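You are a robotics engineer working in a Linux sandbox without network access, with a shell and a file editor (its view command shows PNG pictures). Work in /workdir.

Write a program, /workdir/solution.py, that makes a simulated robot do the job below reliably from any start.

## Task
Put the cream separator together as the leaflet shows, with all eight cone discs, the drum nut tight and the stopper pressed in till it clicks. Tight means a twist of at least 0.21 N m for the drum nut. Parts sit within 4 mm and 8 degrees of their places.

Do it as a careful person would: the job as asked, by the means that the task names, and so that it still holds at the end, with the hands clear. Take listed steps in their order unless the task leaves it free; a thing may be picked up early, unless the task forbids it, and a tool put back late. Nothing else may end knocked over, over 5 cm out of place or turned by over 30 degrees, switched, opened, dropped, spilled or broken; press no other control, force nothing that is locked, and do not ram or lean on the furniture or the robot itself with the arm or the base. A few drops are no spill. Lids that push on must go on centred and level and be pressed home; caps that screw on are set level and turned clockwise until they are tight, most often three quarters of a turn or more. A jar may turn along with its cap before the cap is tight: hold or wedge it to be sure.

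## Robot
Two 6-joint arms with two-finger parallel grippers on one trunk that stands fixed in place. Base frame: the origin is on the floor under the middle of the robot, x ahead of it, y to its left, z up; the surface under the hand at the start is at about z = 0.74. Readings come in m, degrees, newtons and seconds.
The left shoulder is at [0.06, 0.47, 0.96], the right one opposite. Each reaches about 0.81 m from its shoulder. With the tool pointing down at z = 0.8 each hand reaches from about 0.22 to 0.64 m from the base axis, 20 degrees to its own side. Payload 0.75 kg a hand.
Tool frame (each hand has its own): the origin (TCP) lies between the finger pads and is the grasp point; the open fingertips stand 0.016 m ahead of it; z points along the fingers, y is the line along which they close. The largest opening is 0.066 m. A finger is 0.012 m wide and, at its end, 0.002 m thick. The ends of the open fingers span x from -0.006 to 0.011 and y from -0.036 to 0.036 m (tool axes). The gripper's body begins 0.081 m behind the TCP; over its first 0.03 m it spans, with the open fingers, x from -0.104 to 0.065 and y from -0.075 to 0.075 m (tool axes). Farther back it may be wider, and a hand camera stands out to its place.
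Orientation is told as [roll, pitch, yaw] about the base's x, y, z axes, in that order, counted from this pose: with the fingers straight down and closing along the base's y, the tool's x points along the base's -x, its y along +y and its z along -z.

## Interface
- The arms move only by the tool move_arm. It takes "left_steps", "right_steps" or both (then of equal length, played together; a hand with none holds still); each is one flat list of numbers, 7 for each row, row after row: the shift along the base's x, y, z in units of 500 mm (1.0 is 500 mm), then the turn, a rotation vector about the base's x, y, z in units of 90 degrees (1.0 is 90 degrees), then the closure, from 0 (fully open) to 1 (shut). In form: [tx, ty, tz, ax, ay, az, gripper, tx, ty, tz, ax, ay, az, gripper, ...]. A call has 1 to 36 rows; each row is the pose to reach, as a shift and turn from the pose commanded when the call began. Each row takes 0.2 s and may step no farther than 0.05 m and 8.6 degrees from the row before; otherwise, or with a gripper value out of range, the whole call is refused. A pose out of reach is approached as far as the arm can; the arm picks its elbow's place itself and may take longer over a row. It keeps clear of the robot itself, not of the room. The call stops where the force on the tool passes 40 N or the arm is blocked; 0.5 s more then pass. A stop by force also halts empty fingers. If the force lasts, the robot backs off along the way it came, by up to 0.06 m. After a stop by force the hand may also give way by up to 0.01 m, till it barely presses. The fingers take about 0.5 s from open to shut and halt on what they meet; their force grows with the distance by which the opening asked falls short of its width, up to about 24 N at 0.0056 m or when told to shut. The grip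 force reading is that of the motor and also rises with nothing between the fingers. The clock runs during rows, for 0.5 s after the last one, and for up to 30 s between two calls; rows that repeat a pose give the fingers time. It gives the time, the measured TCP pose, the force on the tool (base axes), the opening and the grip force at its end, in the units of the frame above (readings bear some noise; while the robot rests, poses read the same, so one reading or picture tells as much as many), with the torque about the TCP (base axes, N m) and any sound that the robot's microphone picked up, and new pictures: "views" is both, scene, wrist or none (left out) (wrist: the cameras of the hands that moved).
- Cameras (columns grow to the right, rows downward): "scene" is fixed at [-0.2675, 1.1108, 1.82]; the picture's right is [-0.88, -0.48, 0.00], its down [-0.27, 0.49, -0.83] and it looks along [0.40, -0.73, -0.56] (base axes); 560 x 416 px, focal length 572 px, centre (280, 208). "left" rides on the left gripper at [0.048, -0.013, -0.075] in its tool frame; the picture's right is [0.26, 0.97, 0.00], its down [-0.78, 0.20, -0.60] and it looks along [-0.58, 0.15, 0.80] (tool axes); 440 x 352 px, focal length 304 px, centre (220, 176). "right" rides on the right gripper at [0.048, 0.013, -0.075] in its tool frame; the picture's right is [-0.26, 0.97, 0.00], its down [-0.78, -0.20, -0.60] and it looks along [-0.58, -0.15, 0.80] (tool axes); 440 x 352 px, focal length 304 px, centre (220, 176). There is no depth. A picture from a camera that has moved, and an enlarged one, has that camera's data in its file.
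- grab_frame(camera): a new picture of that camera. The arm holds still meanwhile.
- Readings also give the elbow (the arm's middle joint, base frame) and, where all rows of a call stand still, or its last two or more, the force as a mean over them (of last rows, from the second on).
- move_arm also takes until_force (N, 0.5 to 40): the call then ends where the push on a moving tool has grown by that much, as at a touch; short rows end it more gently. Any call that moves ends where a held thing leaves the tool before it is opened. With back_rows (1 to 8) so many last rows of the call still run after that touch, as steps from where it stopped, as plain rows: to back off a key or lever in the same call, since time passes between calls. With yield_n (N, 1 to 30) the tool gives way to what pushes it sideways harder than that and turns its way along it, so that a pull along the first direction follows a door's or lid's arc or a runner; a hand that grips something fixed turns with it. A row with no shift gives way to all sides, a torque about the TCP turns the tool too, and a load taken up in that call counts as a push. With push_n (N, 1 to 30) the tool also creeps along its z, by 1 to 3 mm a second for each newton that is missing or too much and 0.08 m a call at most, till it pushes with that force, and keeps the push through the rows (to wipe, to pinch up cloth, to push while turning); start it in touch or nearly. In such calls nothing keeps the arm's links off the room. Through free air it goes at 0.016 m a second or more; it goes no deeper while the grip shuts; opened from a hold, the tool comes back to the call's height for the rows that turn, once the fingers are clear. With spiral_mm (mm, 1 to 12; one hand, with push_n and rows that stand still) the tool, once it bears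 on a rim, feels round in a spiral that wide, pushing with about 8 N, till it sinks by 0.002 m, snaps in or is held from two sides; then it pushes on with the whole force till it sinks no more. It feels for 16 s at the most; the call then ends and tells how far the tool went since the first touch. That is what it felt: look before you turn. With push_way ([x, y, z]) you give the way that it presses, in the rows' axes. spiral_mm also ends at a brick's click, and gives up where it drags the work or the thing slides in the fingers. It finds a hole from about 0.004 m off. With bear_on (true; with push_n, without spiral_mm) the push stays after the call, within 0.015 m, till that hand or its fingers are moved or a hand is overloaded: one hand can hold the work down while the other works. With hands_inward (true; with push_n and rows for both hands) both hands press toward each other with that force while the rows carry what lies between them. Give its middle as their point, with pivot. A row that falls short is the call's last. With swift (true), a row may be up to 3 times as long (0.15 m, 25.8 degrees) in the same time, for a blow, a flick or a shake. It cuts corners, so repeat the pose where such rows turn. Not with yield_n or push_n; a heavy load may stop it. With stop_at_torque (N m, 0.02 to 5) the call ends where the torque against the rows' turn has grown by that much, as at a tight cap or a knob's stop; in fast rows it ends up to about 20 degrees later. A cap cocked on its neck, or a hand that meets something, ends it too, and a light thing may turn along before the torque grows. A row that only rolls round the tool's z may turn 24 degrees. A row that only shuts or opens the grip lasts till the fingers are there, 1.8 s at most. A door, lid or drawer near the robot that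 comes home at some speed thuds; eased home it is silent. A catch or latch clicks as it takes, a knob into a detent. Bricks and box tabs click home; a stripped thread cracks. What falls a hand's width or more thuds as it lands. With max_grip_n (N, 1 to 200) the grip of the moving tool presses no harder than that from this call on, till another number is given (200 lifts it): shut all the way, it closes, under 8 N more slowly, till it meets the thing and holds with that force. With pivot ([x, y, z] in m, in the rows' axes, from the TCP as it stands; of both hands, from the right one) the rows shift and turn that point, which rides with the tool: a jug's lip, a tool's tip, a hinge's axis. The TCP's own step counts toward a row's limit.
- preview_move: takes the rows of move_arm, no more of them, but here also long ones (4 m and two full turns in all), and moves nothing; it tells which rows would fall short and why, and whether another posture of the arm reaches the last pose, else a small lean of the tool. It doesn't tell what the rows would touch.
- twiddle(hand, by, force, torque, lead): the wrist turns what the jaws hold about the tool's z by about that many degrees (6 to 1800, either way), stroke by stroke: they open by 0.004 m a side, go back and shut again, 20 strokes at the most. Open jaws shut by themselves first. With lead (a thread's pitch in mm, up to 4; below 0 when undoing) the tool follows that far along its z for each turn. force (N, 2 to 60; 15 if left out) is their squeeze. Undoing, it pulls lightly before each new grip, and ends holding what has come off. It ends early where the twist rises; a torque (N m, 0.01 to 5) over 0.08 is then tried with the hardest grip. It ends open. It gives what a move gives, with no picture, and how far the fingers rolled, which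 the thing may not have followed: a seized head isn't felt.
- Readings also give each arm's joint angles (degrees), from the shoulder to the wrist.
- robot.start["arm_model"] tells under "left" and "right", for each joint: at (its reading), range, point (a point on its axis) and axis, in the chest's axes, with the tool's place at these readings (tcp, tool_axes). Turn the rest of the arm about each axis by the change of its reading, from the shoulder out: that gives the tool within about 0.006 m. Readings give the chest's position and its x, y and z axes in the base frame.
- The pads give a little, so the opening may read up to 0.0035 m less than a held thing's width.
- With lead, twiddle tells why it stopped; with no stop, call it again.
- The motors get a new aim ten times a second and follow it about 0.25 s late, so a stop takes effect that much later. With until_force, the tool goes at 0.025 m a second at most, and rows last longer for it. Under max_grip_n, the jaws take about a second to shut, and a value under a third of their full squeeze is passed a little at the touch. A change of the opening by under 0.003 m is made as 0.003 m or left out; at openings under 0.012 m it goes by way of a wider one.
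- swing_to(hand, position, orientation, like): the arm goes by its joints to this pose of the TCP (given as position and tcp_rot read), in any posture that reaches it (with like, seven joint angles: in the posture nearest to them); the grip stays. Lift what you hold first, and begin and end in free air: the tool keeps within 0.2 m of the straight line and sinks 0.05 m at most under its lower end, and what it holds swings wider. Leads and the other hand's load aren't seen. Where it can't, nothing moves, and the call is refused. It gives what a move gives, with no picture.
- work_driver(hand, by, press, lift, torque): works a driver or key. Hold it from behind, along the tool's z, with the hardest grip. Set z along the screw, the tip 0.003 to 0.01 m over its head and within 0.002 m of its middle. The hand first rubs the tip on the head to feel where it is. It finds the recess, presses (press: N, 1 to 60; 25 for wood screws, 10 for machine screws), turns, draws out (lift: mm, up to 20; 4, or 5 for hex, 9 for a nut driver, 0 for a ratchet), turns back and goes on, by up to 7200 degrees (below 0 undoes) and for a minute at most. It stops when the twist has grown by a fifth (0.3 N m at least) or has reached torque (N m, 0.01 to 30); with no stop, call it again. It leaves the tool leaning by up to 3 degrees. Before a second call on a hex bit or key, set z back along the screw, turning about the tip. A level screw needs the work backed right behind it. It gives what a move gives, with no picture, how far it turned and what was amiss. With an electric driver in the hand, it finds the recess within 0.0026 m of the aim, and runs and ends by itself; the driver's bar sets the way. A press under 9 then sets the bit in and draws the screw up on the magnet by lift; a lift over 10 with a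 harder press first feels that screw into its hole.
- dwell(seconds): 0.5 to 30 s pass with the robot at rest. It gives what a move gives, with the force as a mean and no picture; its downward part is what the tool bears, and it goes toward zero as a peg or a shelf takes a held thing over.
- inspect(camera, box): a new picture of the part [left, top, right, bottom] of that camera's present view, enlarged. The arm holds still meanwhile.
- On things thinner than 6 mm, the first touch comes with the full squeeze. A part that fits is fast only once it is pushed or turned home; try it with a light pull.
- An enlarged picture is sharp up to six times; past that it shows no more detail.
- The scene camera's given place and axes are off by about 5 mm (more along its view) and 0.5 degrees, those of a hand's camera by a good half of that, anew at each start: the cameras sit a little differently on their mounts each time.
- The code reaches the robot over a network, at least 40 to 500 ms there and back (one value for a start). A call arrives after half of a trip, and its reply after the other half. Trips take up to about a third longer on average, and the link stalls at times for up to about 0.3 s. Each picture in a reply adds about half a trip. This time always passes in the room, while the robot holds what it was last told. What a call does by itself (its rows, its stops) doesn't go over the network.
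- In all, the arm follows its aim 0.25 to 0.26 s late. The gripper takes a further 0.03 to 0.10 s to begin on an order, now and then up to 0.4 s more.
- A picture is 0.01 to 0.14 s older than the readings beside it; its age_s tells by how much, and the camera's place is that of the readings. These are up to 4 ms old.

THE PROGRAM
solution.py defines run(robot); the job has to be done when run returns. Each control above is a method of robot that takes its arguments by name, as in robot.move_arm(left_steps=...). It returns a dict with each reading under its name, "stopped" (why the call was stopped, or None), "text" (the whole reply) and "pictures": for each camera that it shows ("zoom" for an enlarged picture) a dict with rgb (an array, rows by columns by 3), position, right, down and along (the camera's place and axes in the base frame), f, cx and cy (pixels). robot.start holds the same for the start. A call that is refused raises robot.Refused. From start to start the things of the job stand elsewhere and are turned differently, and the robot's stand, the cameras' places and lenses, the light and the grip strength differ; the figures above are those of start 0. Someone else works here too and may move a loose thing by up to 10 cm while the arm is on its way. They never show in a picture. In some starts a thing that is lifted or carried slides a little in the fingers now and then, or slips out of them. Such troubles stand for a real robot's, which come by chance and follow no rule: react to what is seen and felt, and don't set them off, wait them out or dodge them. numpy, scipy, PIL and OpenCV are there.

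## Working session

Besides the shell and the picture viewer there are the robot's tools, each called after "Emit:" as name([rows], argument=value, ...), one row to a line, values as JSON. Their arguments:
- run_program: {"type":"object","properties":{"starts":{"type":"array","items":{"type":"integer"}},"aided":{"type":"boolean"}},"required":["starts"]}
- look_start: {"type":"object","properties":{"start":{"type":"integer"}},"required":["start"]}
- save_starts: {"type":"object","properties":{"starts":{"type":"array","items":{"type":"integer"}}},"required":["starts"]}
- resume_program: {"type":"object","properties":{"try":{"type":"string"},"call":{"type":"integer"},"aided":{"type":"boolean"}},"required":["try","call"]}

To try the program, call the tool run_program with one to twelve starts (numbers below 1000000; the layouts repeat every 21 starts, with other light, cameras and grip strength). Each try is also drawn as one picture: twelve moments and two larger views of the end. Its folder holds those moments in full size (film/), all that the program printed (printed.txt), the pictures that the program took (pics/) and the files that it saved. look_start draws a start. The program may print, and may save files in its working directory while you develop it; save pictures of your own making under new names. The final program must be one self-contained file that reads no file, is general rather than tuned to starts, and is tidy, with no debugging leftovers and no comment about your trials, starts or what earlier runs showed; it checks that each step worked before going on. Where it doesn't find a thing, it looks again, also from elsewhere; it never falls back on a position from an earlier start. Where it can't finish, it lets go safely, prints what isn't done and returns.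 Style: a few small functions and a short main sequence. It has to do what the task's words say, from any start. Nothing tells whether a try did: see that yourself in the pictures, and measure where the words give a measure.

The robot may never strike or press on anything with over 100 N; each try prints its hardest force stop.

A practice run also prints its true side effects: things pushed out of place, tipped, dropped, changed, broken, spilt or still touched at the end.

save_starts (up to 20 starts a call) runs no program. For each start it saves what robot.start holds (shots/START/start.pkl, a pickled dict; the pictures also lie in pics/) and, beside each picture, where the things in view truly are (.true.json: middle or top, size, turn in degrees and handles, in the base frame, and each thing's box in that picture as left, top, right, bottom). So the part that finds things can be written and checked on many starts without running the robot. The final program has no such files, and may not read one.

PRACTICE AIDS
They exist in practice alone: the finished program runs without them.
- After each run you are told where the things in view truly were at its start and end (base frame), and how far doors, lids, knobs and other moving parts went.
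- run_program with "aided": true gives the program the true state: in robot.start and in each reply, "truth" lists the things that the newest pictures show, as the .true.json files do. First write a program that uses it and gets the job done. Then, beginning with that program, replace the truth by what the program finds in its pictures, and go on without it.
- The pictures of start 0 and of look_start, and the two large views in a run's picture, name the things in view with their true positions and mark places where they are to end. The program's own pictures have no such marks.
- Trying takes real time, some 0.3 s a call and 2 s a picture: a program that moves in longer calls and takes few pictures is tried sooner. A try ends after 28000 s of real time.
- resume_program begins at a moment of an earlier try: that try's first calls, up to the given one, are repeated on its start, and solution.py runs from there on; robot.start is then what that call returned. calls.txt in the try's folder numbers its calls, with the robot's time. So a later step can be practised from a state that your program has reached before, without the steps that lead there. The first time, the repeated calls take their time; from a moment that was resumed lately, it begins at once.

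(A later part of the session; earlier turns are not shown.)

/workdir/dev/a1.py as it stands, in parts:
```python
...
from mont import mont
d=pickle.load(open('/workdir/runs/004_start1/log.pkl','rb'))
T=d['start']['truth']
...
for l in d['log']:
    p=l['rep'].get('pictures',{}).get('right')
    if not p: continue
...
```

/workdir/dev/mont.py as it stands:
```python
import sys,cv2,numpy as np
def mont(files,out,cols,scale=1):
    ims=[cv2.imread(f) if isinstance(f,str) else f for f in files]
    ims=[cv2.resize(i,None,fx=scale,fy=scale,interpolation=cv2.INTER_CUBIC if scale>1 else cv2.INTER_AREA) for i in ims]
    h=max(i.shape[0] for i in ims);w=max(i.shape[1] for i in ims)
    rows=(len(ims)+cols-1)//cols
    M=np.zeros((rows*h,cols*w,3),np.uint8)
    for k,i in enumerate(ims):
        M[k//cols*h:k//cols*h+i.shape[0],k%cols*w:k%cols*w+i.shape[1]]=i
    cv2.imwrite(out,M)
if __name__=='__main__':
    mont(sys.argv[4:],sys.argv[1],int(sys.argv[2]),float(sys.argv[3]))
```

View /workdir/dev/m.png

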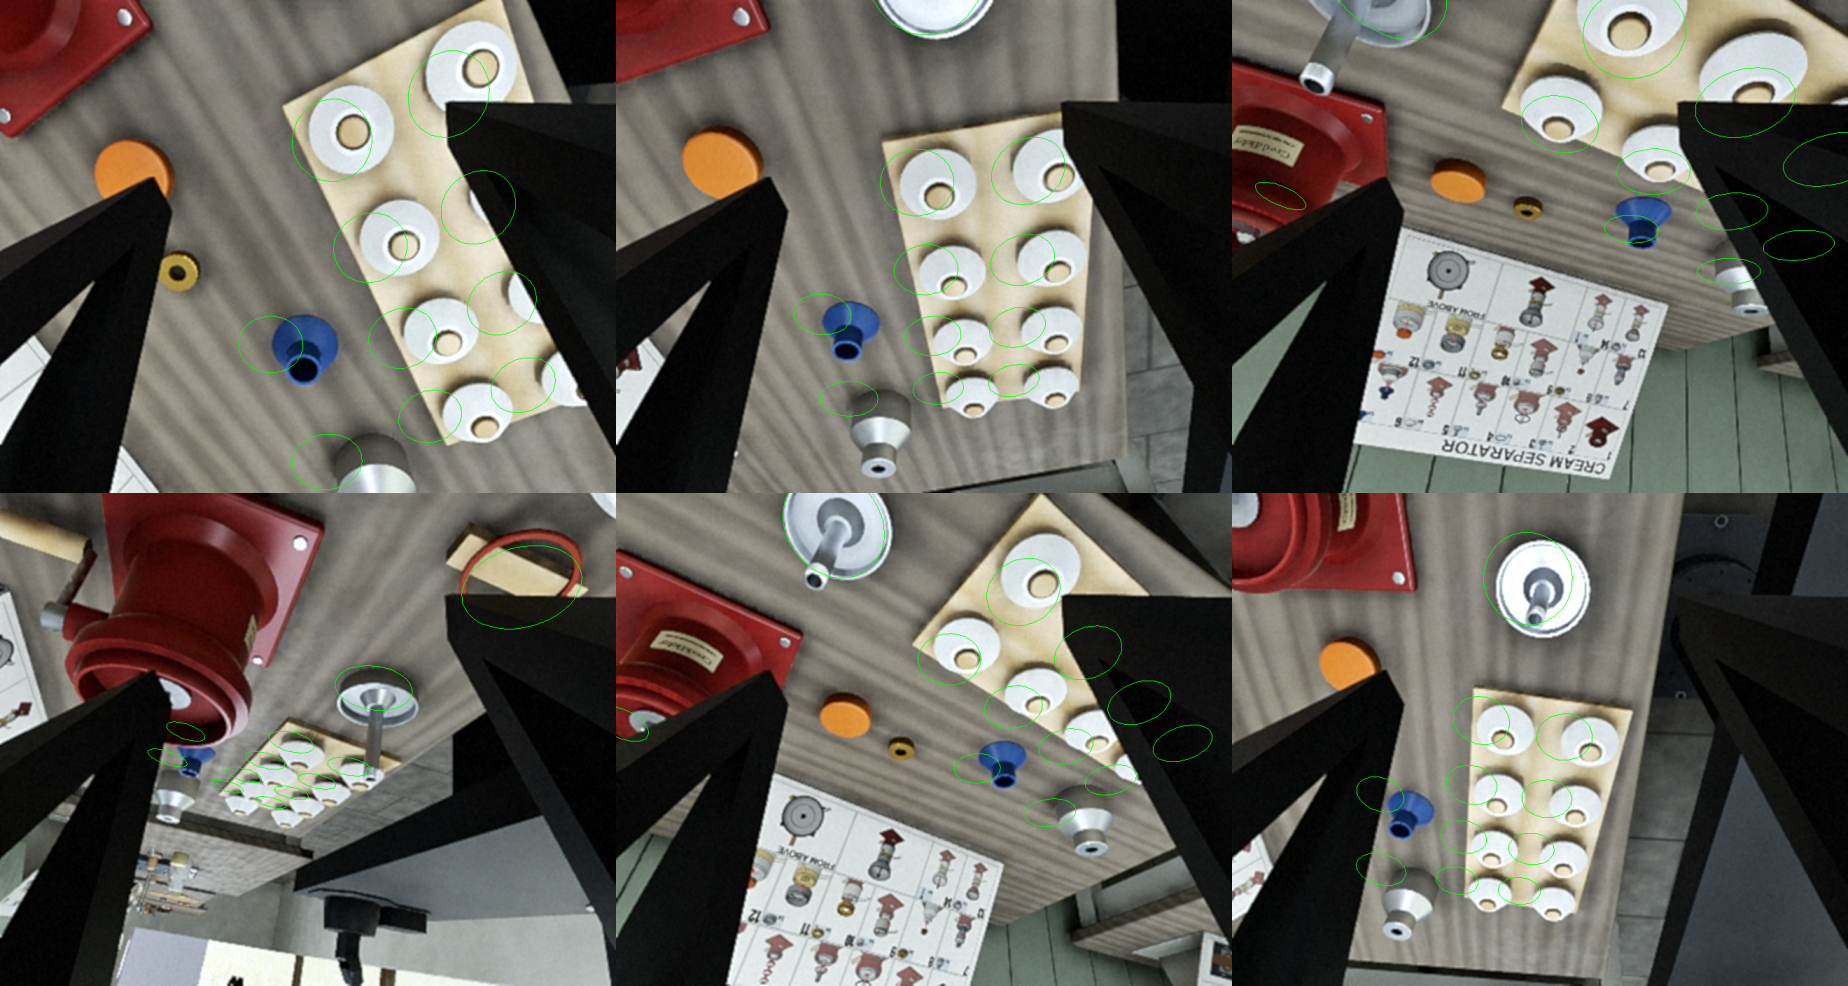

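```bash
cd /workdir; cat > dev/geo.py <<'E'
import numpy as np, cv2
from scipy.spatial.transform import Rotation as Rot
from scipy import ndimage
R0=np.diag([-1.,1,-1])
def R_of(rpy): return Rot.from_euler('xyz',rpy,degrees=True).as_matrix()@R0
def rot(v): return Rot.from_rotvec(v).as_matrix()
def rvec(R): return Rot.from_matrix(R).as_rotvec()
def Rz(a): return rot([0,0,a])
def Ry(a): return rot([0,a,0])
def fk(q,side):
    s=1 if side=='right' else -1
    q=np.radians(np.array(q,float)[[0,1,3,4,5,6]])*[s,1,1,s,1,s]
    p=np.array([.06,-.47*s,.96]);R=Rz(q[0])@Ry(q[1])
    p=p+R@[.06,0,.3];R=R@Ry(q[2]);p=p+R@[0,0,.3];R=R@Rz(q[3])@Ry(q[4])@Rz(q[5])
    return p+R@[0,0,.1997],R
def hidden(P,eye,prof,eps=.0006):
    """P (n,3), eye (3), prof (m,2) polyline r,z"""
    D=eye-P;Ln=np.linalg.norm(D,axis=1,keepdims=True);D=D/Ln
    r0,z0=prof[:-1].T;dr,dz=np.diff(prof,axis=0).T
    dz=np.where(abs(dz)<1e-6,1e-6,dz)
    k=dr/dz
    u=r0+k*(P[:,2:]-z0);v=k*D[:,2:]
    a=(D[:,:2]**2).sum(1,keepdims=True)-v*v
    b=(P[:,:2]*D[:,:2]).sum(1,keepdims=True)-u*v
    c=(P[:,:2]**2).sum(1,keepdims=True)-u*u
    disc=b*b-a*c;s=np.sqrt(np.maximum(disc,0))
    out=np.zeros(len(P),bool)
    for t in ((-b+s)/a,(-b-s)/a):
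        f=(P[:,2:]+t*D[:,2:]-z0)/dz
        out|=((disc>0)&(t>eps)&(t<Ln)&(f>=0)&(f<=1)).any(1)
    return out
def contour(prof,edges,eye,step,sil=True):
    Ps=[];Ts=[];ids=[]
    for i in edges:
        r,z=prof[i];n=max(12,int(2*np.pi*r/step));a=np.arange(n)*2*np.pi/n
        Ps.append(np.c_[r*np.cos(a),r*np.sin(a),np.full(n,z)]);Ts.append(np.c_[-np.sin(a),np.cos(a),0*a]);ids+=[i]*n
    nc=len(ids)
    rho=np.hypot(*eye[:2]);az=np.arctan2(eye[1],eye[0])
    for j,((r0,z0),(r1,z1)) in enumerate(zip(prof[:-1],prof[1:])):
        if not sil or abs(z1-z0)<.003: continue
        c=(r0+(r1-r0)*(eye[2]-z0)/(z1-z0))/max(rho,1e-9)
        if abs(c)>=.97: continue
        n=max(1,int(np.hypot(r1-r0,z1-z0)/step));f=(np.arange(n)+.5)/n
        for a in (az+np.arccos(c),az-np.arccos(c)):
            r=r0+(r1-r0)*f
            Ps.append(np.c_[r*np.cos(a),r*np.sin(a),z0+(z1-z0)*f])
            t=np.array([(r1-r0)*np.cos(a),(r1-r0)*np.sin(a),z1-z0]);Ts.append(np.tile(t/np.linalg.norm(t),(n,1)));ids+=[100+j]*n
    P=np.vstack(Ps);T=np.vstack(Ts);ids=np.array(ids)
    v=~hidden(P,eye,prof)
    return P[v],T[v],ids[v]
class Cam:
    def __init__(s,p):
        s.pos=np.array(p['position'],float);A=np.array([p['right'],p['down'],p['along']],float)
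        s.A=Rot.from_matrix(A).as_matrix();s.f=p['f'];s.c=np.array([p['cx'],p['cy']])-.5
        s.rgb=p['rgb'];s.im=cv2.GaussianBlur(np.sqrt(p['rgb'].astype(np.float32))*16,(0,0),.7)
        s.dark=cv2.dilate((cv2.GaussianBlur(p['rgb'],(0,0),1.5).max(2)<30).astype(np.uint8),np.ones((7,7)))
    def proj(s,P):
        c=(P-s.pos)@s.A.T
        return c[:,:2]/np.maximum(c[:,2:],1e-3)*s.f+s.c
def search(cam,P,T,L,usedark=True):
    uv=cam.proj(P);t=cam.proj(P+1e-4*T)-uv;t/=np.linalg.norm(t,axis=1,keepdims=True)+1e-12
    n=np.c_[t[:,1],-t[:,0]]
    h,w=cam.im.shape[:2]
    ok=(uv[:,0]>2)&(uv[:,0]<w-3)&(uv[:,1]>2)&(uv[:,1]<h-3)
    if usedark: ok[ok]=cam.dark[uv[ok,1].astype(int),uv[ok,0].astype(int)]==0
    s=np.arange(-L-1,L+1.01,.5)
    g=(uv[:,None]+s[None,:,None]*n[:,None]).astype(np.float32)
    pr=cv2.remap(cam.im,g[...,0],g[...,1],cv2.INTER_CUBIC,borderMode=cv2.BORDER_REPLICATE)
    G=np.linalg.norm(pr[:,2:]-pr[:,:-2],axis=2);s=s[1:-1]
    peak=(G[:,1:-1]>=G[:,2:])&(G[:,1:-1]>G[:,:-2])
    sc=np.where(peak,np.minimum(G[:,1:-1],25)*np.exp(-.5*(s[1:-1]/(.6*L))**2),0)
    k=sc.argmax(1)+1;i=np.arange(len(k))
    a,b,c=G[i,k-1],G[i,k],G[i,k+1]
    d=s[k]+.25*(a-c)/np.minimum(a-2*b+c,-1e-6)
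    ok&=(b>5)&(sc.max(1)>0)
    return uv+d[:,None]*n,n,ok,b
E
cat > dev/a2.py <<'E'
import pickle,sys
sys.path.insert(0,'dev')
from geo import *
from mont import mont
from scipy.optimize import least_squares
np.set_printoptions(precision=2,suppress=True,linewidth=200)
d=pickle.load(open('/workdir/runs/004_start1/log.pkl','rb'))
T=d['start']['truth']
D=np.array([t['centre'][:2] for t in T if t['name']=='cone disc'])
# regular grid
G=np.array([[i,j] for i in range(2) for j in range(4)],float)
def grid(x): return x[:2]+(G*x[3])@Rz(x[2])[:2,:2].T*[1,1]
G[:,1]*=-1
x=least_squares(lambda x:(grid(x)-D).ravel(),[.32,.17,-.1,.086]).x;print(x[3]*1e3);D=grid(x)
disc=np.array([[.029,0],[.029,.001],[.012,.018],[.0105,.018]])
parts=[(disc,[0],np.r_[c,.762]) for c in D]
blue=np.array([[.029,0],[.029,.001],[.012,.018],[.0125,.038],[.01,.038]])
parts.append((blue,[0,3],np.array([.504,.044,.74])))
base=np.array([[.039,0],[.039,.018],[.037,.018]])
out=[];ims=[]
for l in d['log']:
    p=l['rep'].get('pictures',{}).get('right')
    if not p: continue
    r=l['rep'];tp=np.array(r['right_position']);tR=R_of(r['right_tcp_rot'])
    fp,fR=fk(r['right_joint angles'],'right')
    cam=Cam(p);p0,A0=cam.pos.copy(),cam.A.copy()
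    def setp(x):
        Q=rot(x[3:]);cam.pos=tp+Q@(p0-tp)+x[:3];cam.A=A0@Q.T
    def model():
        o=[contour(pr,e,cam.pos-c,.004,False) for pr,e,c in parts]
        return np.vstack([a[0]+c[2] for a,c in zip(o,parts)]),np.vstack([a[1] for a in o])
    P,Tn=model()
    gx=cv2.GaussianBlur(cam.im,(0,0),1.5);gx,gy=cv2.Sobel(gx,-1,1,0)/8,cv2.Sobel(gx,-1,0,1)/8
    mag=np.minimum(np.sqrt((gx**2+gy**2).sum(2)),12)*(1-cv2.dilate(cam.dark,np.ones((5,5))))
    def score(x):
        setp(x);uv=np.round(cam.proj(P)).astype(int);ok=(uv[:,0]>=0)&(uv[:,0]<440)&(uv[:,1]>=0)&(uv[:,1]<352)
        return (mag[uv[ok,1],uv[ok,0]]-3).sum()
    rng=np.random.default_rng(0)
    X=rng.normal(size=(2500,6))*[.003,.003,.003,.05,.05,.05]+(np.mean([o['x'] for o in out],0)*.5 if out else 0)
    for sg in (.015,.006,.003):
        S=np.array([score(x) for x in X]);B=X[np.argsort(-S)[:15]]
        X=np.repeat(B,50,0)+rng.normal(size=(750,6))*np.array([.15,.15,.15,1,1,1])*sg
    x=X[np.argmax([score(x) for x in X])]
    for L in (4,3,2,2):
        setp(x);P,Tn=model();m,n,ok,_=search(cam,P,Tn,L)
        def res(x):
            setp(x);return np.r_[((cam.proj(P[ok])-m[ok])*n[ok]).sum(1),x[:3]/.05]
        s=least_squares(res,x,loss='cauchy',f_scale=.3);x=s.x
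    setp(x);e=res(x)
    cov=np.linalg.inv(s.jac.T@s.jac)*.04
    print(len(out),'fk',(fp-tp)*1e3,'q',np.array(r['right_joint angles']),'n',ok.sum(),'med %.2f'%np.median(abs(e)),'dp',x[:3]*1e3,'dr',np.degrees(x[3:]),'sd %.1f'%(1e3*np.sqrt(np.trace(cov[:3,:3]))))
    out.append(dict(x=x,q=r['right_joint angles'],tp=tp,tR=tR,P=P[ok],m=m[ok],n=n[ok],p=p,med=np.median(abs(e)),F=r['right_ft_force'],M=r['right_moment'],cov=cov))
pickle.dump(out,open('dev/poses1.pkl','wb'))
E
python3 dev/a2.py
```

```text
85.93683079606838
0 fk [-0.15  0.7  -0.55] q [47.7 14.5  0.  82.7  0.6 83.6  7.7] n 72 med 0.35 dp [  9.47 -12.07  -5.95] dr [ 2.74  0.41 -7.28] sd 1.6
1 fk [ 0.38 -0.01 -0.46] q [ 48.   53.6   0.   20.   -2.8 124.9 -30.6] n 148 med 0.38 dp [11.56 -4.55 -3.36] dr [ 0.16 -0.09 -5.76] sd 0.8
2 fk [-0.13  0.56 -0.19] q [51.  11.3  0.  95.4 -1.2 76.7  3.9] n 98 med 0.11 dp [ 4.26  3.54 -4.87] dr [-0.98 -2.17 -4.47] sd 0.6
3 fk [ 0.07  0.24 -0.19] q [46.  -0.6  0.  92.7 12.3 92.  -8.6] n 207 med 0.11 dp [ 3.01  5.06 -4.56] dr [-2.39 -1.27 -4.93] sd 0.7
4 fk [-0.13  0.33 -0.43] q [ 55.7  28.7   0.   54.2   8.8 104.8  29.5] n 113 med 0.10 dp [ 4.18  4.77 -6.47] dr [-2.1  -2.15 -5.18] sd 1.2
5 fk [ 0.64  0.07 -0.55] q [ 41.2  13.5   0.   87.1   2.   82.6 -52.4] n 219 med 0.16 dp [ 0.74  4.92 -3.83] dr [-1.55 -1.71 -4.64] sd 0.5
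6 fk [ 0.41 -0.07 -0.12] q [ 42.5  20.1   0.   79.1  -1.7  87.7 -45.8] n 198 med 0.17 dp [ 1.1  4.9 -3.8] dr [-1.58 -2.26 -4.56] sd 0.5
7 fk [ 0.46  0.04 -0.31] q [ 54.8  36.5   0.   49.9 -10.7 101.9 -34.9] n 148 med 0.12 dp [ 1.52  6.36 -4.36] dr [-0.6  -3.13 -4.73] sd 0.6
8 fk [ 0.2  0.2 -0.7] q [ 67.   58.6   0.   13.5  -6.1 116.3  44. ] n 114 med 0.12 dp [ 4.44  3.13 -5.04] dr [-0.36 -2.94 -5.29] sd 0.4
9 fk [-0.14  0.61  0.07] q [ 77.5   3.6   0.  113.4 -30.3  60.   55.1] n 92 med 0.37 dp [-3.75  3.02  3.98] dr [ 3.56 -4.03 -3.65] sd 0.8
10 fk [ 0.62 -0.11  0.42] q [ 30.   14.9   0.   80.3   6.1  81.1 -98.5] n 212 med 0.19 dp [-1.78  4.33 -3.08] dr [-1.48 -0.72 -4.77] sd 0.7
11 fk [ 0.34  0.5  -0.4 ] q [ 34.2  10.3   0.   83.9   4.6  82.2 -70.9] n 217 med 0.20 dp [-0.02  5.21 -2.22] dr [-1.47 -0.98 -4.8 ] sd 0.7
12 fk [0.05 0.37 0.18] q [ 40.9  34.3   0.   32.1  -8.2 123.2 -87.5] n 185 med 0.09 dp [-0.8   5.35 -5.07] dr [-1.25 -2.56 -5.42] sd 0.9
13 fk [ 0.75 -0.   -0.08] q [ -15.    17.4    0.    94.    28.7   78.2 -152.8] n 181 med 0.58 dp [-3.98 12.75 17.98] dr [-3.37  2.52 -3.98] sd 1.9
14 fk [0.28 0.28 0.18] q [ 64.7   3.2   0.  111.5 -12.1  46.8  29. ] n 131 med 0.46 dp [6.67 2.66 7.88] dr [ 1.85  1.76 -4.37] sd 0.6
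15 fk [-0.26  0.38 -0.42] q [ 71.2  17.4   0.   90.9 -17.7  68.6  58.3] n 76 med 0.15 dp [ 8.4   4.69 -0.69] dr [ 0.83 -1.1  -3.99] sd 0.6
16 fk [ 0.5   0.14 -0.21] q [  23.1   -2.8    0.   113.7   10.    62.  -110.3] n 197 med 0.55 dp [-4.59  8.67 12.88] dr [-2.51 -0.93 -4.25] sd 1.0
17 fk [0.32 0.41 0.36] q [ 60.4  -9.9   0.  109.7  -6.8  72.6  13.7] n 125 med 0.12 dp [ 3.89  5.02 -3.21] dr [ 0.14 -1.8  -4.58] sd 0.8
18 fk [0.57 0.31 0.03] q [ 14.5  12.4   0.   92.2  14.8  82.6 -99.9] n 242 med 0.22 dp [-1.27  2.73 -1.36] dr [-2.76  0.27 -4.47] sd 0.7
19 fk [0.13 0.37 0.33] q [55.9 13.3  0.  91.   3.6 69.1 23.9] n 111 med 0.35 dp [10.8   4.54  8.3 ] dr [-0.98  1.48 -5.3 ] sd 0.8
20 fk [ 0.34  0.15 -0.05] q [ 63.3  53.    0.   14.5  -4.2 121.2  43. ] n 98 med 0.29 dp [ 20.72 -10.32   4.59] dr [ 2.55  1.3  -6.11] sd 1.1
21 fk [ 0.48 -0.23  0.28] q [ 38.8  -6.3   0.   98.9  -3.7  87.1 -70.7] n 224 med 0.15 dp [ 0.03  4.65 -1.13] dr [-1.27 -1.93 -4.78] sd 0.8
22 fk [ 0.47  0.47 -0.56] q [  23.9    7.1    0.    83.9   -1.3   84.8 -111.9] n 205 med 0.15 dp [-2.12  3.58 -3.26] dr [-1.09 -1.21 -4.82] sd 0.9
23 fk [ 0.45 -0.05 -0.51] q [  15.4   30.5    0.    72.7   18.7   88.  -115. ] n 207 med 0.27 dp [-1.96  2.5  -1.93] dr [-3.18  0.57 -4.35] sd 0.7
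24 fk [ 0.52 -0.02  0.19] q [62.8  0.6  0.  99.5  5.4 70.6 25.4] n 180 med 0.11 dp [ 4.54  4.72 -4.53] dr [-0.81 -1.02 -4.68] sd 0.5
25 fk [ 0.07 -0.05  0.1 ] q [ 31.1  15.8   0.   72.9   9.  107.6 -43.4] n 216 med 0.15 dp [ 0.9   5.43 -3.73] dr [-3.26 -1.62 -4.81] sd 0.8
26 fk [ 0.43  0.22 -0.03] q [ 63.8  -1.1   0.   98.2  -5.3  85.5 -23.6] n 218 med 0.14 dp [ 1.81  6.76 -2.8 ] dr [-0.56 -2.41 -4.65] sd 0.6
27 fk [0.29 0.71 0.16] q [ 43.   14.8   0.   69.5  -9.6 104.1 -90. ] n 175 med 0.11 dp [-2.63  4.99 -2.93] dr [-1.29 -3.06 -4.79] sd 1.0
28 fk [0.07 0.6  0.31] q [ 47.3   4.4   0.   81.7  -6.  104.7 -57.4] n 213 med 0.13 dp [-0.16  5.81 -2.59] dr [-1.6  -2.91 -4.9 ] sd 0.9
29 fk [0.34 0.34 0.21] q [ 50.8  18.1   0.   82.9 -12.4  80.1 -74. ] n 174 med 0.13 dp [-0.84  4.73 -3.93] dr [-0.13 -2.49 -4.29] sd 0.5
30 fk [ 0.37  0.54 -0.27] q [ 74.8  14.5   0.   88.8 -15.   74.6  42.2] n 139 med 0.14 dp [ 4.41  5.66 -2.99] dr [ 0.86 -2.26 -4.17] sd 0.5
31 fk [ 0.5   0.04 -0.46] q [  13.7   14.8    0.    91.7   21.    77.9 -123.2] n 199 med 0.24 dp [-2.69  2.42 -1.24] dr [-2.61  0.88 -4.36] sd 0.9
32 fk [ 0.45  0.52 -0.18] q [ 79.1  23.3   0.   85.1 -23.4  71.9  62.1] n 127 med 0.15 dp [ 4.86  5.01 -1.71] dr [ 1.64 -2.23 -3.74] sd 0.4
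33 fk [0.41 0.51 0.52] q [ 73.8  -6.6   0.  126.  -26.9  48.6  23.6] n 203 med 0.23 dp [ 1.86  7.04 -1.12] dr [ 1.76 -0.87 -3.35] sd 0.4
34 fk [0.51 0.01 0.06] q [ 42.7  17.    0.   76.6  -4.3  90.4 -69.2] n 221 med 0.16 dp [-0.54  5.25 -3.07] dr [-1.35 -2.3  -4.69] sd 0.6
35 fk [ 0.16  0.28 -0.12] q [ 68.9   1.7   0.  114.9 -19.8  51.9  62. ] n 90 med 0.38 dp [-12.05   4.35   1.39] dr [ 0.96 -6.2  -3.2 ] sd 1.2
36 fk [0.29 0.33 0.15] q [ 23.4  27.1   0.   53.5   9.5 111.6 -90.7] n 212 med 0.41 dp [ 2.3  13.76  5.08] dr [-3.51 -0.23 -4.92] sd 1.2
```

```bash
cd /workdir; cat > dev/a3.py <<'E'
import pickle,sys
sys.path.insert(0,'dev')
from geo import *
from scipy.optimize import least_squares
np.set_printoptions(precision=2,suppress=True,linewidth=200)
O=pickle.load(open('dev/poses1.pkl','rb'))
good=[o for o in O if o['med']<.25]
cams=[Cam(o['p']) for o in good]
# free poses + lens
def res(x):
    out=[]
    for i,(o,c) in enumerate(zip(good,cams)):
        y=x[4+6*i:10+6*i];Q=rot(y[3:]);pos=o['tp']+Q@(c.pos-o['tp'])+y[:3];A=c.A@Q.T
        k=(o['P']-pos)@A.T;k=k[:,:2]/k[:,2:];r2=(k**2).sum(1,keepdims=True)
        uv=k*(1+x[0]*r2)*c.f*(1+x[1])+c.c+x[2:4]
        out.append(((uv-o['m'])*o['n']).sum(1))
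    return np.concatenate(out)
x0=np.r_[0,0,0,0,np.concatenate([o['x'] for o in good])]
print(np.median(abs(res(x0))))
s=least_squares(res,x0,loss='cauchy',f_scale=.3,x_scale='jac');print(s.x[:4]*[100,100,1,1],np.median(abs(s.fun)))
E
python3 dev/a3.py
```

```text
0.14827458738723054
[-0.19  1.33 -1.48  5.16] 0.15185686020180467
```

```bash
cd /workdir; cat >> dev/geo.py <<'E'
def chain(q,side):
    """q 6 rad (signed). returns axes, points, tcp, R"""
    s=1 if side=='right' else -1
    p=np.array([.06,-.47*s,.96]);R=np.eye(3);ax=[];pt=[]
    for a,k,off in zip(q,(2,1,1,2,1,2),([0,0,0],[.06,0,.3],[0,0,.3],[0,0,0],[0,0,0],[0,0,.1997])):
        ax.append(R[:,k]);pt.append(p);e=np.zeros(3);e[k]=a;R=R@rot(e);p=p+R@off
    return np.array(ax),np.array(pt),p,R
def qq(q,side):
    s=1 if side=='right' else -1
    return np.radians(np.array(q,float)[[0,1,3,4,5,6]])*[s,1,1,s,1,s]
E
cat > dev/a4.py <<'E'
import pickle,sys
sys.path.insert(0,'dev')
from geo import *
np.set_printoptions(precision=2,suppress=True,linewidth=200)
O=pickle.load(open('dev/poses1.pkl','rb'))
good=[o for o in O if o['med']<.25]
for o in good:
    ax,pt,p,R=chain(qq(o['q'],'right'),'right')
    J=np.c_[np.cross(ax,p-pt),ax].T
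    dq=np.linalg.solve(J,o['x'])
    print(np.array(o['q'])[[0,1,3,4,5,6]],'dq',np.degrees(dq),'tool frame dp',R.T@o['x'][:3]*1e3,'dr',np.degrees(R.T@o['x'][3:]))
E
python3 dev/a4.py
```

```text
[51.  11.3 95.4 -1.2 76.7  3.9] dq [ 0.85  0.92 -0.32 -2.05 -1.08  5.94] tool frame dp [-5.76 -0.63  4.56] dr [ 2.   -0.64  4.61]
[46.  -0.6 92.7 12.3 92.  -8.6] dq [ 1.42  0.95 -0.59 -2.11 -0.91  6.4 ] tool frame dp [-6.04 -0.52  4.32] dr [2.22 0.08 5.17]
[ 55.7  28.7  54.2   8.8 104.8  29.5] dq [ 0.8   1.3  -1.16 -2.21 -0.47  5.75] tool frame dp [-7.05  1.86  5.38] dr [ 1.84 -1.28  5.55]
[ 41.2  13.5  87.1   2.   82.6 -52.4] dq [ 1.39  0.56 -0.13 -1.97 -0.92  6.37] tool frame dp [-4.89 -1.26  3.72] dr [1.59 1.34 4.74]
[ 42.5  20.1  79.1  -1.7  87.7 -45.8] dq [ 1.29  0.63 -0.23 -1.97 -0.82  6.24] tool frame dp [-5.3  -1.2   3.19] dr [1.8  1.21 4.87]
[ 54.8  36.5  49.9 -10.7 101.9 -34.9] dq [ 1.07  1.28 -1.2  -2.05 -0.33  5.9 ] tool frame dp [-7.22 -1.06  2.92] dr [2.02 0.87 5.26]
[ 67.   58.6  13.5  -6.1 116.3  44. ] dq [  0.42   8.27 -15.48  -2.56   6.84   4.3 ] tool frame dp [-5.42  2.19  4.56] dr [ 1.19 -1.67  5.71]
[ 30.   14.9  80.3   6.1  81.1 -98.5] dq [ 1.5  -0.1   0.61 -2.06 -1.07  6.4 ] tool frame dp [-4.19 -0.98  3.58] dr [0.11 1.98 4.64]
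[ 34.2  10.3  83.9   4.6  82.2 -70.9] dq [ 1.6   0.34 -0.14 -2.19 -0.71  6.54] tool frame dp [-4.81 -1.21  2.74] dr [1.04 1.83 4.66]
[ 40.9  34.3  32.1  -8.2 123.2 -87.5] dq [ 1.19 -0.5   2.05 -1.56 -1.92  6.38] tool frame dp [-5.49 -3.08  3.92] dr [0.61 1.59 5.88]
[ 71.2  17.4  90.9 -17.7  68.6  58.3] dq [-0.38  1.42 -1.81 -1.06  0.4   4.  ] tool frame dp [-8.97  1.93  2.97] dr [ 0.67 -0.82  4.09]
[ 60.4  -9.9 109.7  -6.8  72.6  13.7] dq [ 1.2   1.   -0.2  -2.41 -1.09  6.42] tool frame dp [-5.77  0.74  4.11] dr [ 1.95 -0.92  4.43]
[ 14.5  12.4  92.2  14.8  82.6 -99.9] dq [ 1.36 -0.27  0.28 -1.87 -0.7   6.39] tool frame dp [-2.53  0.03  2.12] dr [0.   2.06 4.84]
[ 38.8  -6.3  98.9  -3.7  87.1 -70.7] dq [ 1.99  0.3  -0.02 -2.24 -0.55  6.93] tool frame dp [-4.43 -1.57  0.91] dr [1.11 1.97 4.81]
[  23.9    7.1   83.9   -1.3   84.8 -111.9] dq [ 1.52 -0.46  1.29 -1.96 -1.34  6.43] tool frame dp [-4.17 -0.9   3.13] dr [-0.17  1.91  4.72]
[62.8  0.6 99.5  5.4 70.6 25.4] dq [ 0.82  1.18 -0.66 -2.26 -0.8   5.92] tool frame dp [-5.93  0.39  5.31] dr [ 1.73 -1.05  4.41]
[ 31.1  15.8  72.9   9.  107.6 -43.4] dq [ 1.49  0.42 -0.22 -1.82 -0.89  6.46] tool frame dp [-5.82 -0.63  3.15] dr [1.86 1.14 5.62]
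[ 63.8  -1.1  98.2  -5.3  85.5 -23.6] dq [ 1.46  1.27 -0.83 -2.14 -0.41  6.45] tool frame dp [-7.03 -1.4   2.36] dr [2.06 0.78 4.79]
[ 43.   14.8  69.5  -9.6 104.1 -90. ] dq [ 1.76 -0.18  1.02 -2.03 -1.13  6.69] tool frame dp [-5.87 -1.66  1.76] dr [0.59 2.26 5.34]
[ 47.3   4.4  81.7  -6.  104.7 -57.4] dq [ 1.78  0.59 -0.13 -1.96 -0.57  6.76] tool frame dp [-6.05 -1.42  1.34] dr [1.46 1.72 5.47]
[ 50.8  18.1  82.9 -12.4  80.1 -74. ] dq [ 1.33  0.45  0.36 -2.   -0.96  6.35] tool frame dp [-5.02 -2.06  3.02] dr [0.98 1.77 4.54]
[ 74.8  14.5  88.8 -15.   74.6  42.2] dq [ 0.6   1.23 -0.83 -2.29 -0.44  5.59] tool frame dp [-6.25  2.53  3.87] dr [ 1.46 -1.61  4.3 ]
[  13.7   14.8   91.7   21.    77.9 -123.2] dq [ 1.32 -0.54  0.53 -1.96 -0.81  6.37] tool frame dp [-2.97  0.61  2.33] dr [-0.81  1.9   4.73]
[ 79.1  23.3  85.1 -23.4  71.9  62.1] dq [ 0.31  1.04 -0.81 -2.12 -0.32  5.23] tool frame dp [-5.69  3.06  3.14] dr [ 0.74 -1.87  4.19]
[ 73.8  -6.6 126.  -26.9  48.6  23.6] dq [ 0.83  1.25 -0.66 -2.24 -0.51  6.05] tool frame dp [-6.59  1.77  2.76] dr [ 1.14 -0.85  3.61]
[ 42.7  17.   76.6  -4.3  90.4 -69.2] dq [ 1.54  0.39  0.1  -2.11 -0.79  6.46] tool frame dp [-5.34 -1.57  2.52] dr [1.17 1.93 4.91]
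```

```bash
cd /workdir; cat > dev/explib.py <<'E'
import numpy as np, pickle, time
from scipy.spatial.transform import Rotation as Rot
R0=np.diag([-1.,1,-1])
def R_of(rpy): return Rot.from_euler('xyz',rpy,degrees=True).as_matrix()@R0
def rot(v): return Rot.from_rotvec(v).as_matrix()
def rvec(R): return Rot.from_matrix(R).as_rotvec()
def Rz(a): c,s=np.cos(a),np.sin(a);return np.array([[c,-s,0],[s,c,0],[0,0,1]])
def Ry(a): c,s=np.cos(a),np.sin(a);return np.array([[c,0,s],[0,1,0],[-s,0,c]])
def Rx(a): c,s=np.cos(a),np.sin(a);return np.array([[1,0,0],[0,c,-s],[0,s,c]])
D=np.pi/180
def tool(yaw,tilt=0,roll=0): return Rz(yaw*D)@Ry(-tilt*D)@Rx(roll*D)@R0
LO=np.array([-175,-104,2,-175,-105,-175])*D;HI=np.array([175,70,178,175,126,175])*D
UP=np.hypot(.06,.3);BEND=np.arctan2(.06,.3)
def fk(q,s):
    p=np.array([.06,-.47*s,.96]);R=Rz(q[0])@Ry(q[1])
    p=p+R@[.06,0,.3];R=R@Ry(q[2]);p=p+R@[0,0,.3];R=R@Rz(q[3])@Ry(q[4])@Rz(q[5])
    return p+R@[0,0,.1997],R
def ik(p,R,s):
    w=p-R[:,2]*.1997-[.06,-.47*s,.96];r=np.hypot(*w[:2]);d=np.linalg.norm(w)
    c=(d*d-UP*UP-.09)/(.6*UP)
    if abs(c)>1: return None
    e=np.arccos(c);a=np.arctan2(r,w[2])-np.arctan2(.3*np.sin(e),UP+.3*np.cos(e))
    q=[np.arctan2(w[1],w[0]),a-BEND,e+BEND]
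    M=(Rz(q[0])@Ry(q[1]+q[2])).T@R
    return np.array(q+[np.arctan2(M[1,2],M[0,2]),np.arccos(M[2,2]),np.arctan2(M[2,1],-M[2,0])])
def okq(q,m=6): return q is not None and (q>LO+m*D).all() and (q<HI-m*D).all() and q[2]>30*D and q[4]>20*D and abs(q[3])<80*D
LOG=[]
class Arm:
    def __init__(s,robot,name):
        s.r=robot;s.n=name;s.last=robot.start;s.g=0;s.s=1 if name=='right' else -1
        s.cam=np.array([.048,.013*s.s,-.075]);s.along=np.array([-.58,-.15*s.s,.8])
        s.cq=s.q();s.off=np.zeros(6)
    def pose(s): return np.array(s.last[s.n+'_position']),R_of(s.last[s.n+'_tcp_rot'])
    def q(s): return np.array(s.last[s.n+'_joint angles'])[[0,1,3,4,5,6]]*D*[s.s,1,1,s.s,1,s.s]
    def play(s,Q,G=None,tag='',**kw):
        for i in range(0,len(Q),36):
            cp,cR=fk(s.cq,s.s);rows=[]
            for j,q in enumerate(Q[i:i+36]):
                p,R=fk(q,s.s);rows+=list((p-cp)/.5)+list(rvec(R@cR.T)/D/90)+[s.g if G is None else G[i+j]]
            k2=dict(kw)
            if i+36<len(Q): k2.pop('views',None)
            q0=s.q()
            s.last=s.r.move_arm(**{s.n+'_steps':[float(x) for x in rows]},**k2)
            s.cq=q
            LOG.append(dict(arm=s.n,cq=s.cq,q0=q0,q=s.q(),rep=s.last,tag=tag,Q=Q[i:i+36],g=s.g))
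            x=[t for t in s.last['text'].split('\n') if not t.startswith(('left_','right_','chest','time')) and 'allow a turn' not in t]
            if x: print(tag,x)
            if s.last['stopped']: break
        return s.last
    def goq(s,q,g=None,hold=0,**kw):
        if g is not None: s.g=g
        for n in range(1,200):
            Q=[s.cq+(q-s.cq)*k/n for k in range(n+1)];F=[fk(a,s.s) for a in Q]
            if all(np.linalg.norm(a[0]-b[0])<.045 and np.linalg.norm(rvec(a[1]@b[1].T))<8*D for a,b in zip(F,F[1:])): break
        return s.play(Q[1:]+[q]*hold,**kw)
    def go(s,p,R,g=None,hold=0,step=.02,**kw):
        if g is not None: s.g=g
        cp,cR=fk(s.cq+s.off,s.s);w=rvec(R@cR.T);d=np.array(p)-cp
        n=max(1,int(np.ceil(max(np.linalg.norm(d)/step,np.linalg.norm(w)/D/7))))
        Q=[ik(cp+d*k/n,rot(w*k/n)@cR,s.s)-s.off for k in range(1,n+1)]
        return s.play(Q+Q[-1:]*hold,**kw)
    def pic(s,tag='',box=None,cam=None):
        r=s.r.inspect(camera=cam or s.n,box=box) if box else s.r.grab_frame(camera=cam or s.n)
        LOG.append(dict(arm=s.n,cq=s.cq,q=s.q(),rep={**s.last,**r},tag=tag,g=s.g))
        return r
def save(robot):
    pickle.dump(dict(start=robot.start,log=LOG),open('log.pkl','wb'))
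E
cat > dev/e2.py <<'E'
def view(A,tgt,elev,rng,zmin=.92,dist=.2):
    best=None
    for k in range(3000):
        T=tool(rng.uniform(-120,120),rng.uniform(-35,45),rng.uniform(-15,15))
        al=T@A.along;d=rng.uniform(dist,.5)
        p=tgt-al*d-T@A.cam
        if p[2]<zmin or p[0]<.2 or p[0]>.62: continue
        if p[2]<.99 and p[1]<-.6 and p[0]>.45: continue
        q=ik(p,T,A.s)
        if not okq(q): continue
        e=np.degrees(np.arccos(-al[2]));c=abs(e-elev)/10+d*10
        if best is None or c<best[0]: best=(c,q,d)
    return best
def run(robot):
    L=Arm(robot,'left');R=Arm(robot,'right');R.off=np.array([1.3,.5,-.2,-2.1,-.8,6.3])*D
    rng=np.random.default_rng(0)
    try:
        L.goq(ik(np.array([.3,.55,1.05]),tool(0),-1))
        T={t['name']:np.array(t['centre']) for t in robot.start['truth']}
        sc=robot.start['pictures']['scene']
        def back(u,v,z):
            d=sc['along']+sc['right']*(u-sc['cx'])/sc['f']+sc['down']*(v-sc['cy'])/sc['f']
            return sc['position']+d*(z-sc['position'][2])/d[2]
        T.update(housing=back(279,165,.83),spindle=back(279,153,.86),nut=back(244,247,.745),float=back(262,224,.75),stopper=back(264,125,.79),bowl=back(281,72,.79))
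        size={'housing':.2,'spindle':.06,'bowl':.24,'skim milk spout':.2,'cream spout':.18,'float chamber':.14,'nut':.07,'stopper':.14,'drum base':.13,'drum hood':.12}
        for n,c in sorted(T.items(),key=lambda a:-a[1][1]):
            print(n,np.round(c,3))
            for el in (5,35,70):
                sz=size.get(n,.1)
                b=view(R,c,el,rng,dist=max(.17,sz*1.7))
                if b is None: continue
                q=b[1]-R.off
                def up(q):
                    p,M=fk(q,1);p[2]=max(p[2],1.0);u=ik(p,M,1)
                    return u if okq(u,2) else q
                R.goq(up(R.cq));R.goq(up(q));R.goq(q,hold=2,views='wrist',tag=n)
                h=min(170,304*sz/b[2]*.55)
                R.pic(n,[int(220-h*1.25),int(176-h),int(220+h*1.25),int(176+h)])
    finally:
        save(robot)
E
cat dev/explib.py dev/e2.py > solution.py
```

```text
(no output)
```

Emit:
run_program(starts=[1], aided=true)

```text
start 1: the program ran to its end; ended at 261 s after 181 calls; force stops 0; side effects: none; picture: runs/005_start1/film.png
truly, at the start (base frame, m): drum base middle [0.342, -0.226, 0.787], turned 59.0 degrees; sealing ring middle [0.33, -0.401, 0.754], turned -92.0 degrees; disc carrier middle [0.686, -0.342, 0.769], turned -62.0 degrees; cone disc middle [0.323, 0.176, 0.771], turned -97.0 degrees; cone disc middle [0.313, 0.091, 0.771], turned -97.0 degrees; cone disc middle [0.302, 0.006, 0.771], turned -97.0 degrees; cone disc middle [0.292, -0.08, 0.771], turned -97.0 degrees; cone disc middle [0.408, 0.166, 0.771], turned -97.0 degrees; cone disc middle [0.398, 0.081, 0.771], turned -97.0 degrees; cone disc middle [0.388, -0.004, 0.771], turned -97.0 degrees; cone disc middle [0.378, -0.09, 0.771], turned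 -97.0 degrees; necked top disc middle [0.504, 0.044, 0.759], turned 164.0 degrees; drum hood middle [0.52, 0.186, 0.777], turned -91.0 degrees; skim milk spout middle [0.352, -0.569, 0.779], turned -91.0 degrees; cream spout middle [0.486, -0.491, 0.756], turned -83.0 degrees; float chamber middle [0.342, -0.769, 0.76], turned -100.0 degrees
truly, at the end (base frame, m): drum base middle [0.342, -0.226, 0.787], turned 59.0 degrees; sealing ring middle [0.33, -0.401, 0.754], turned -92.0 degrees; disc carrier middle [0.686, -0.342, 0.769], turned -62.0 degrees; cone disc middle [0.323, 0.176, 0.771], turned -97.0 degrees; cone disc middle [0.313, 0.091, 0.771], turned -97.0 degrees; cone disc middle [0.302, 0.006, 0.771], turned -97.0 degrees; cone disc middle [0.292, -0.08, 0.771], turned -97.0 degrees; cone disc middle [0.408, 0.166, 0.771], turned -97.0 degrees; cone disc middle [0.398, 0.081, 0.771], turned -97.0 degrees; cone disc middle [0.388, -0.004, 0.771], turned -97.0 degrees; cone disc middle [0.378, -0.09, 0.771], turned -97.0 degrees; necked top disc middle [0.504, 0.044, 0.759], turned 164.0 degrees; drum hood middle [0.52, 0.186, 0.777], turned -91.0 degrees; skim milk spout middle [0.352, -0.569, 0.779], turned -91.0 degrees; cream spout middle [0.486, -0.491, 0.756], turned -83.0 degrees; float chamber middle [0.342, -0.769, 0.76], turned -100.0 degrees
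drum hood [0.52  0.186 0.777]
necked top disc [0.504 0.044 0.759]
nut [ 0.554 -0.071  0.745]
cone disc [ 0.378 -0.09   0.771]
float [ 0.531 -0.148  0.75 ]
drum base [ 0.342 -0.226  0.787]
housing [ 0.523 -0.287  0.83 ]
spindle [ 0.526 -0.298  0.86 ]
disc carrier [ 0.686 -0.342  0.769]
sealing ring [ 0.33  -0.401  0.754]
cream spout [ 0.486 -0.491  0.756]
stopper [ 0.625 -0.499  0.79 ]
skim milk spout [ 0.352 -0.569  0.779]
float chamber [ 0.342 -0.769  0.76 ]
bowl [ 0.655 -0.818  0.79 ]
```

```bash
cd /workdir; ls runs/005_start1/pics/*zoom.png | wc -l; Z=($(ls runs/005_start1/pics/*zoom.png)); python3 dev/mont.py dev/m.png 3 1 ${Z[@]:0:15}; python3 dev/mont.py dev/m2.png 3 1 ${Z[@]:15:15}; python3 dev/mont.py dev/m3.png 3 1 ${Z[@]:30:15}
```

```text
45
```

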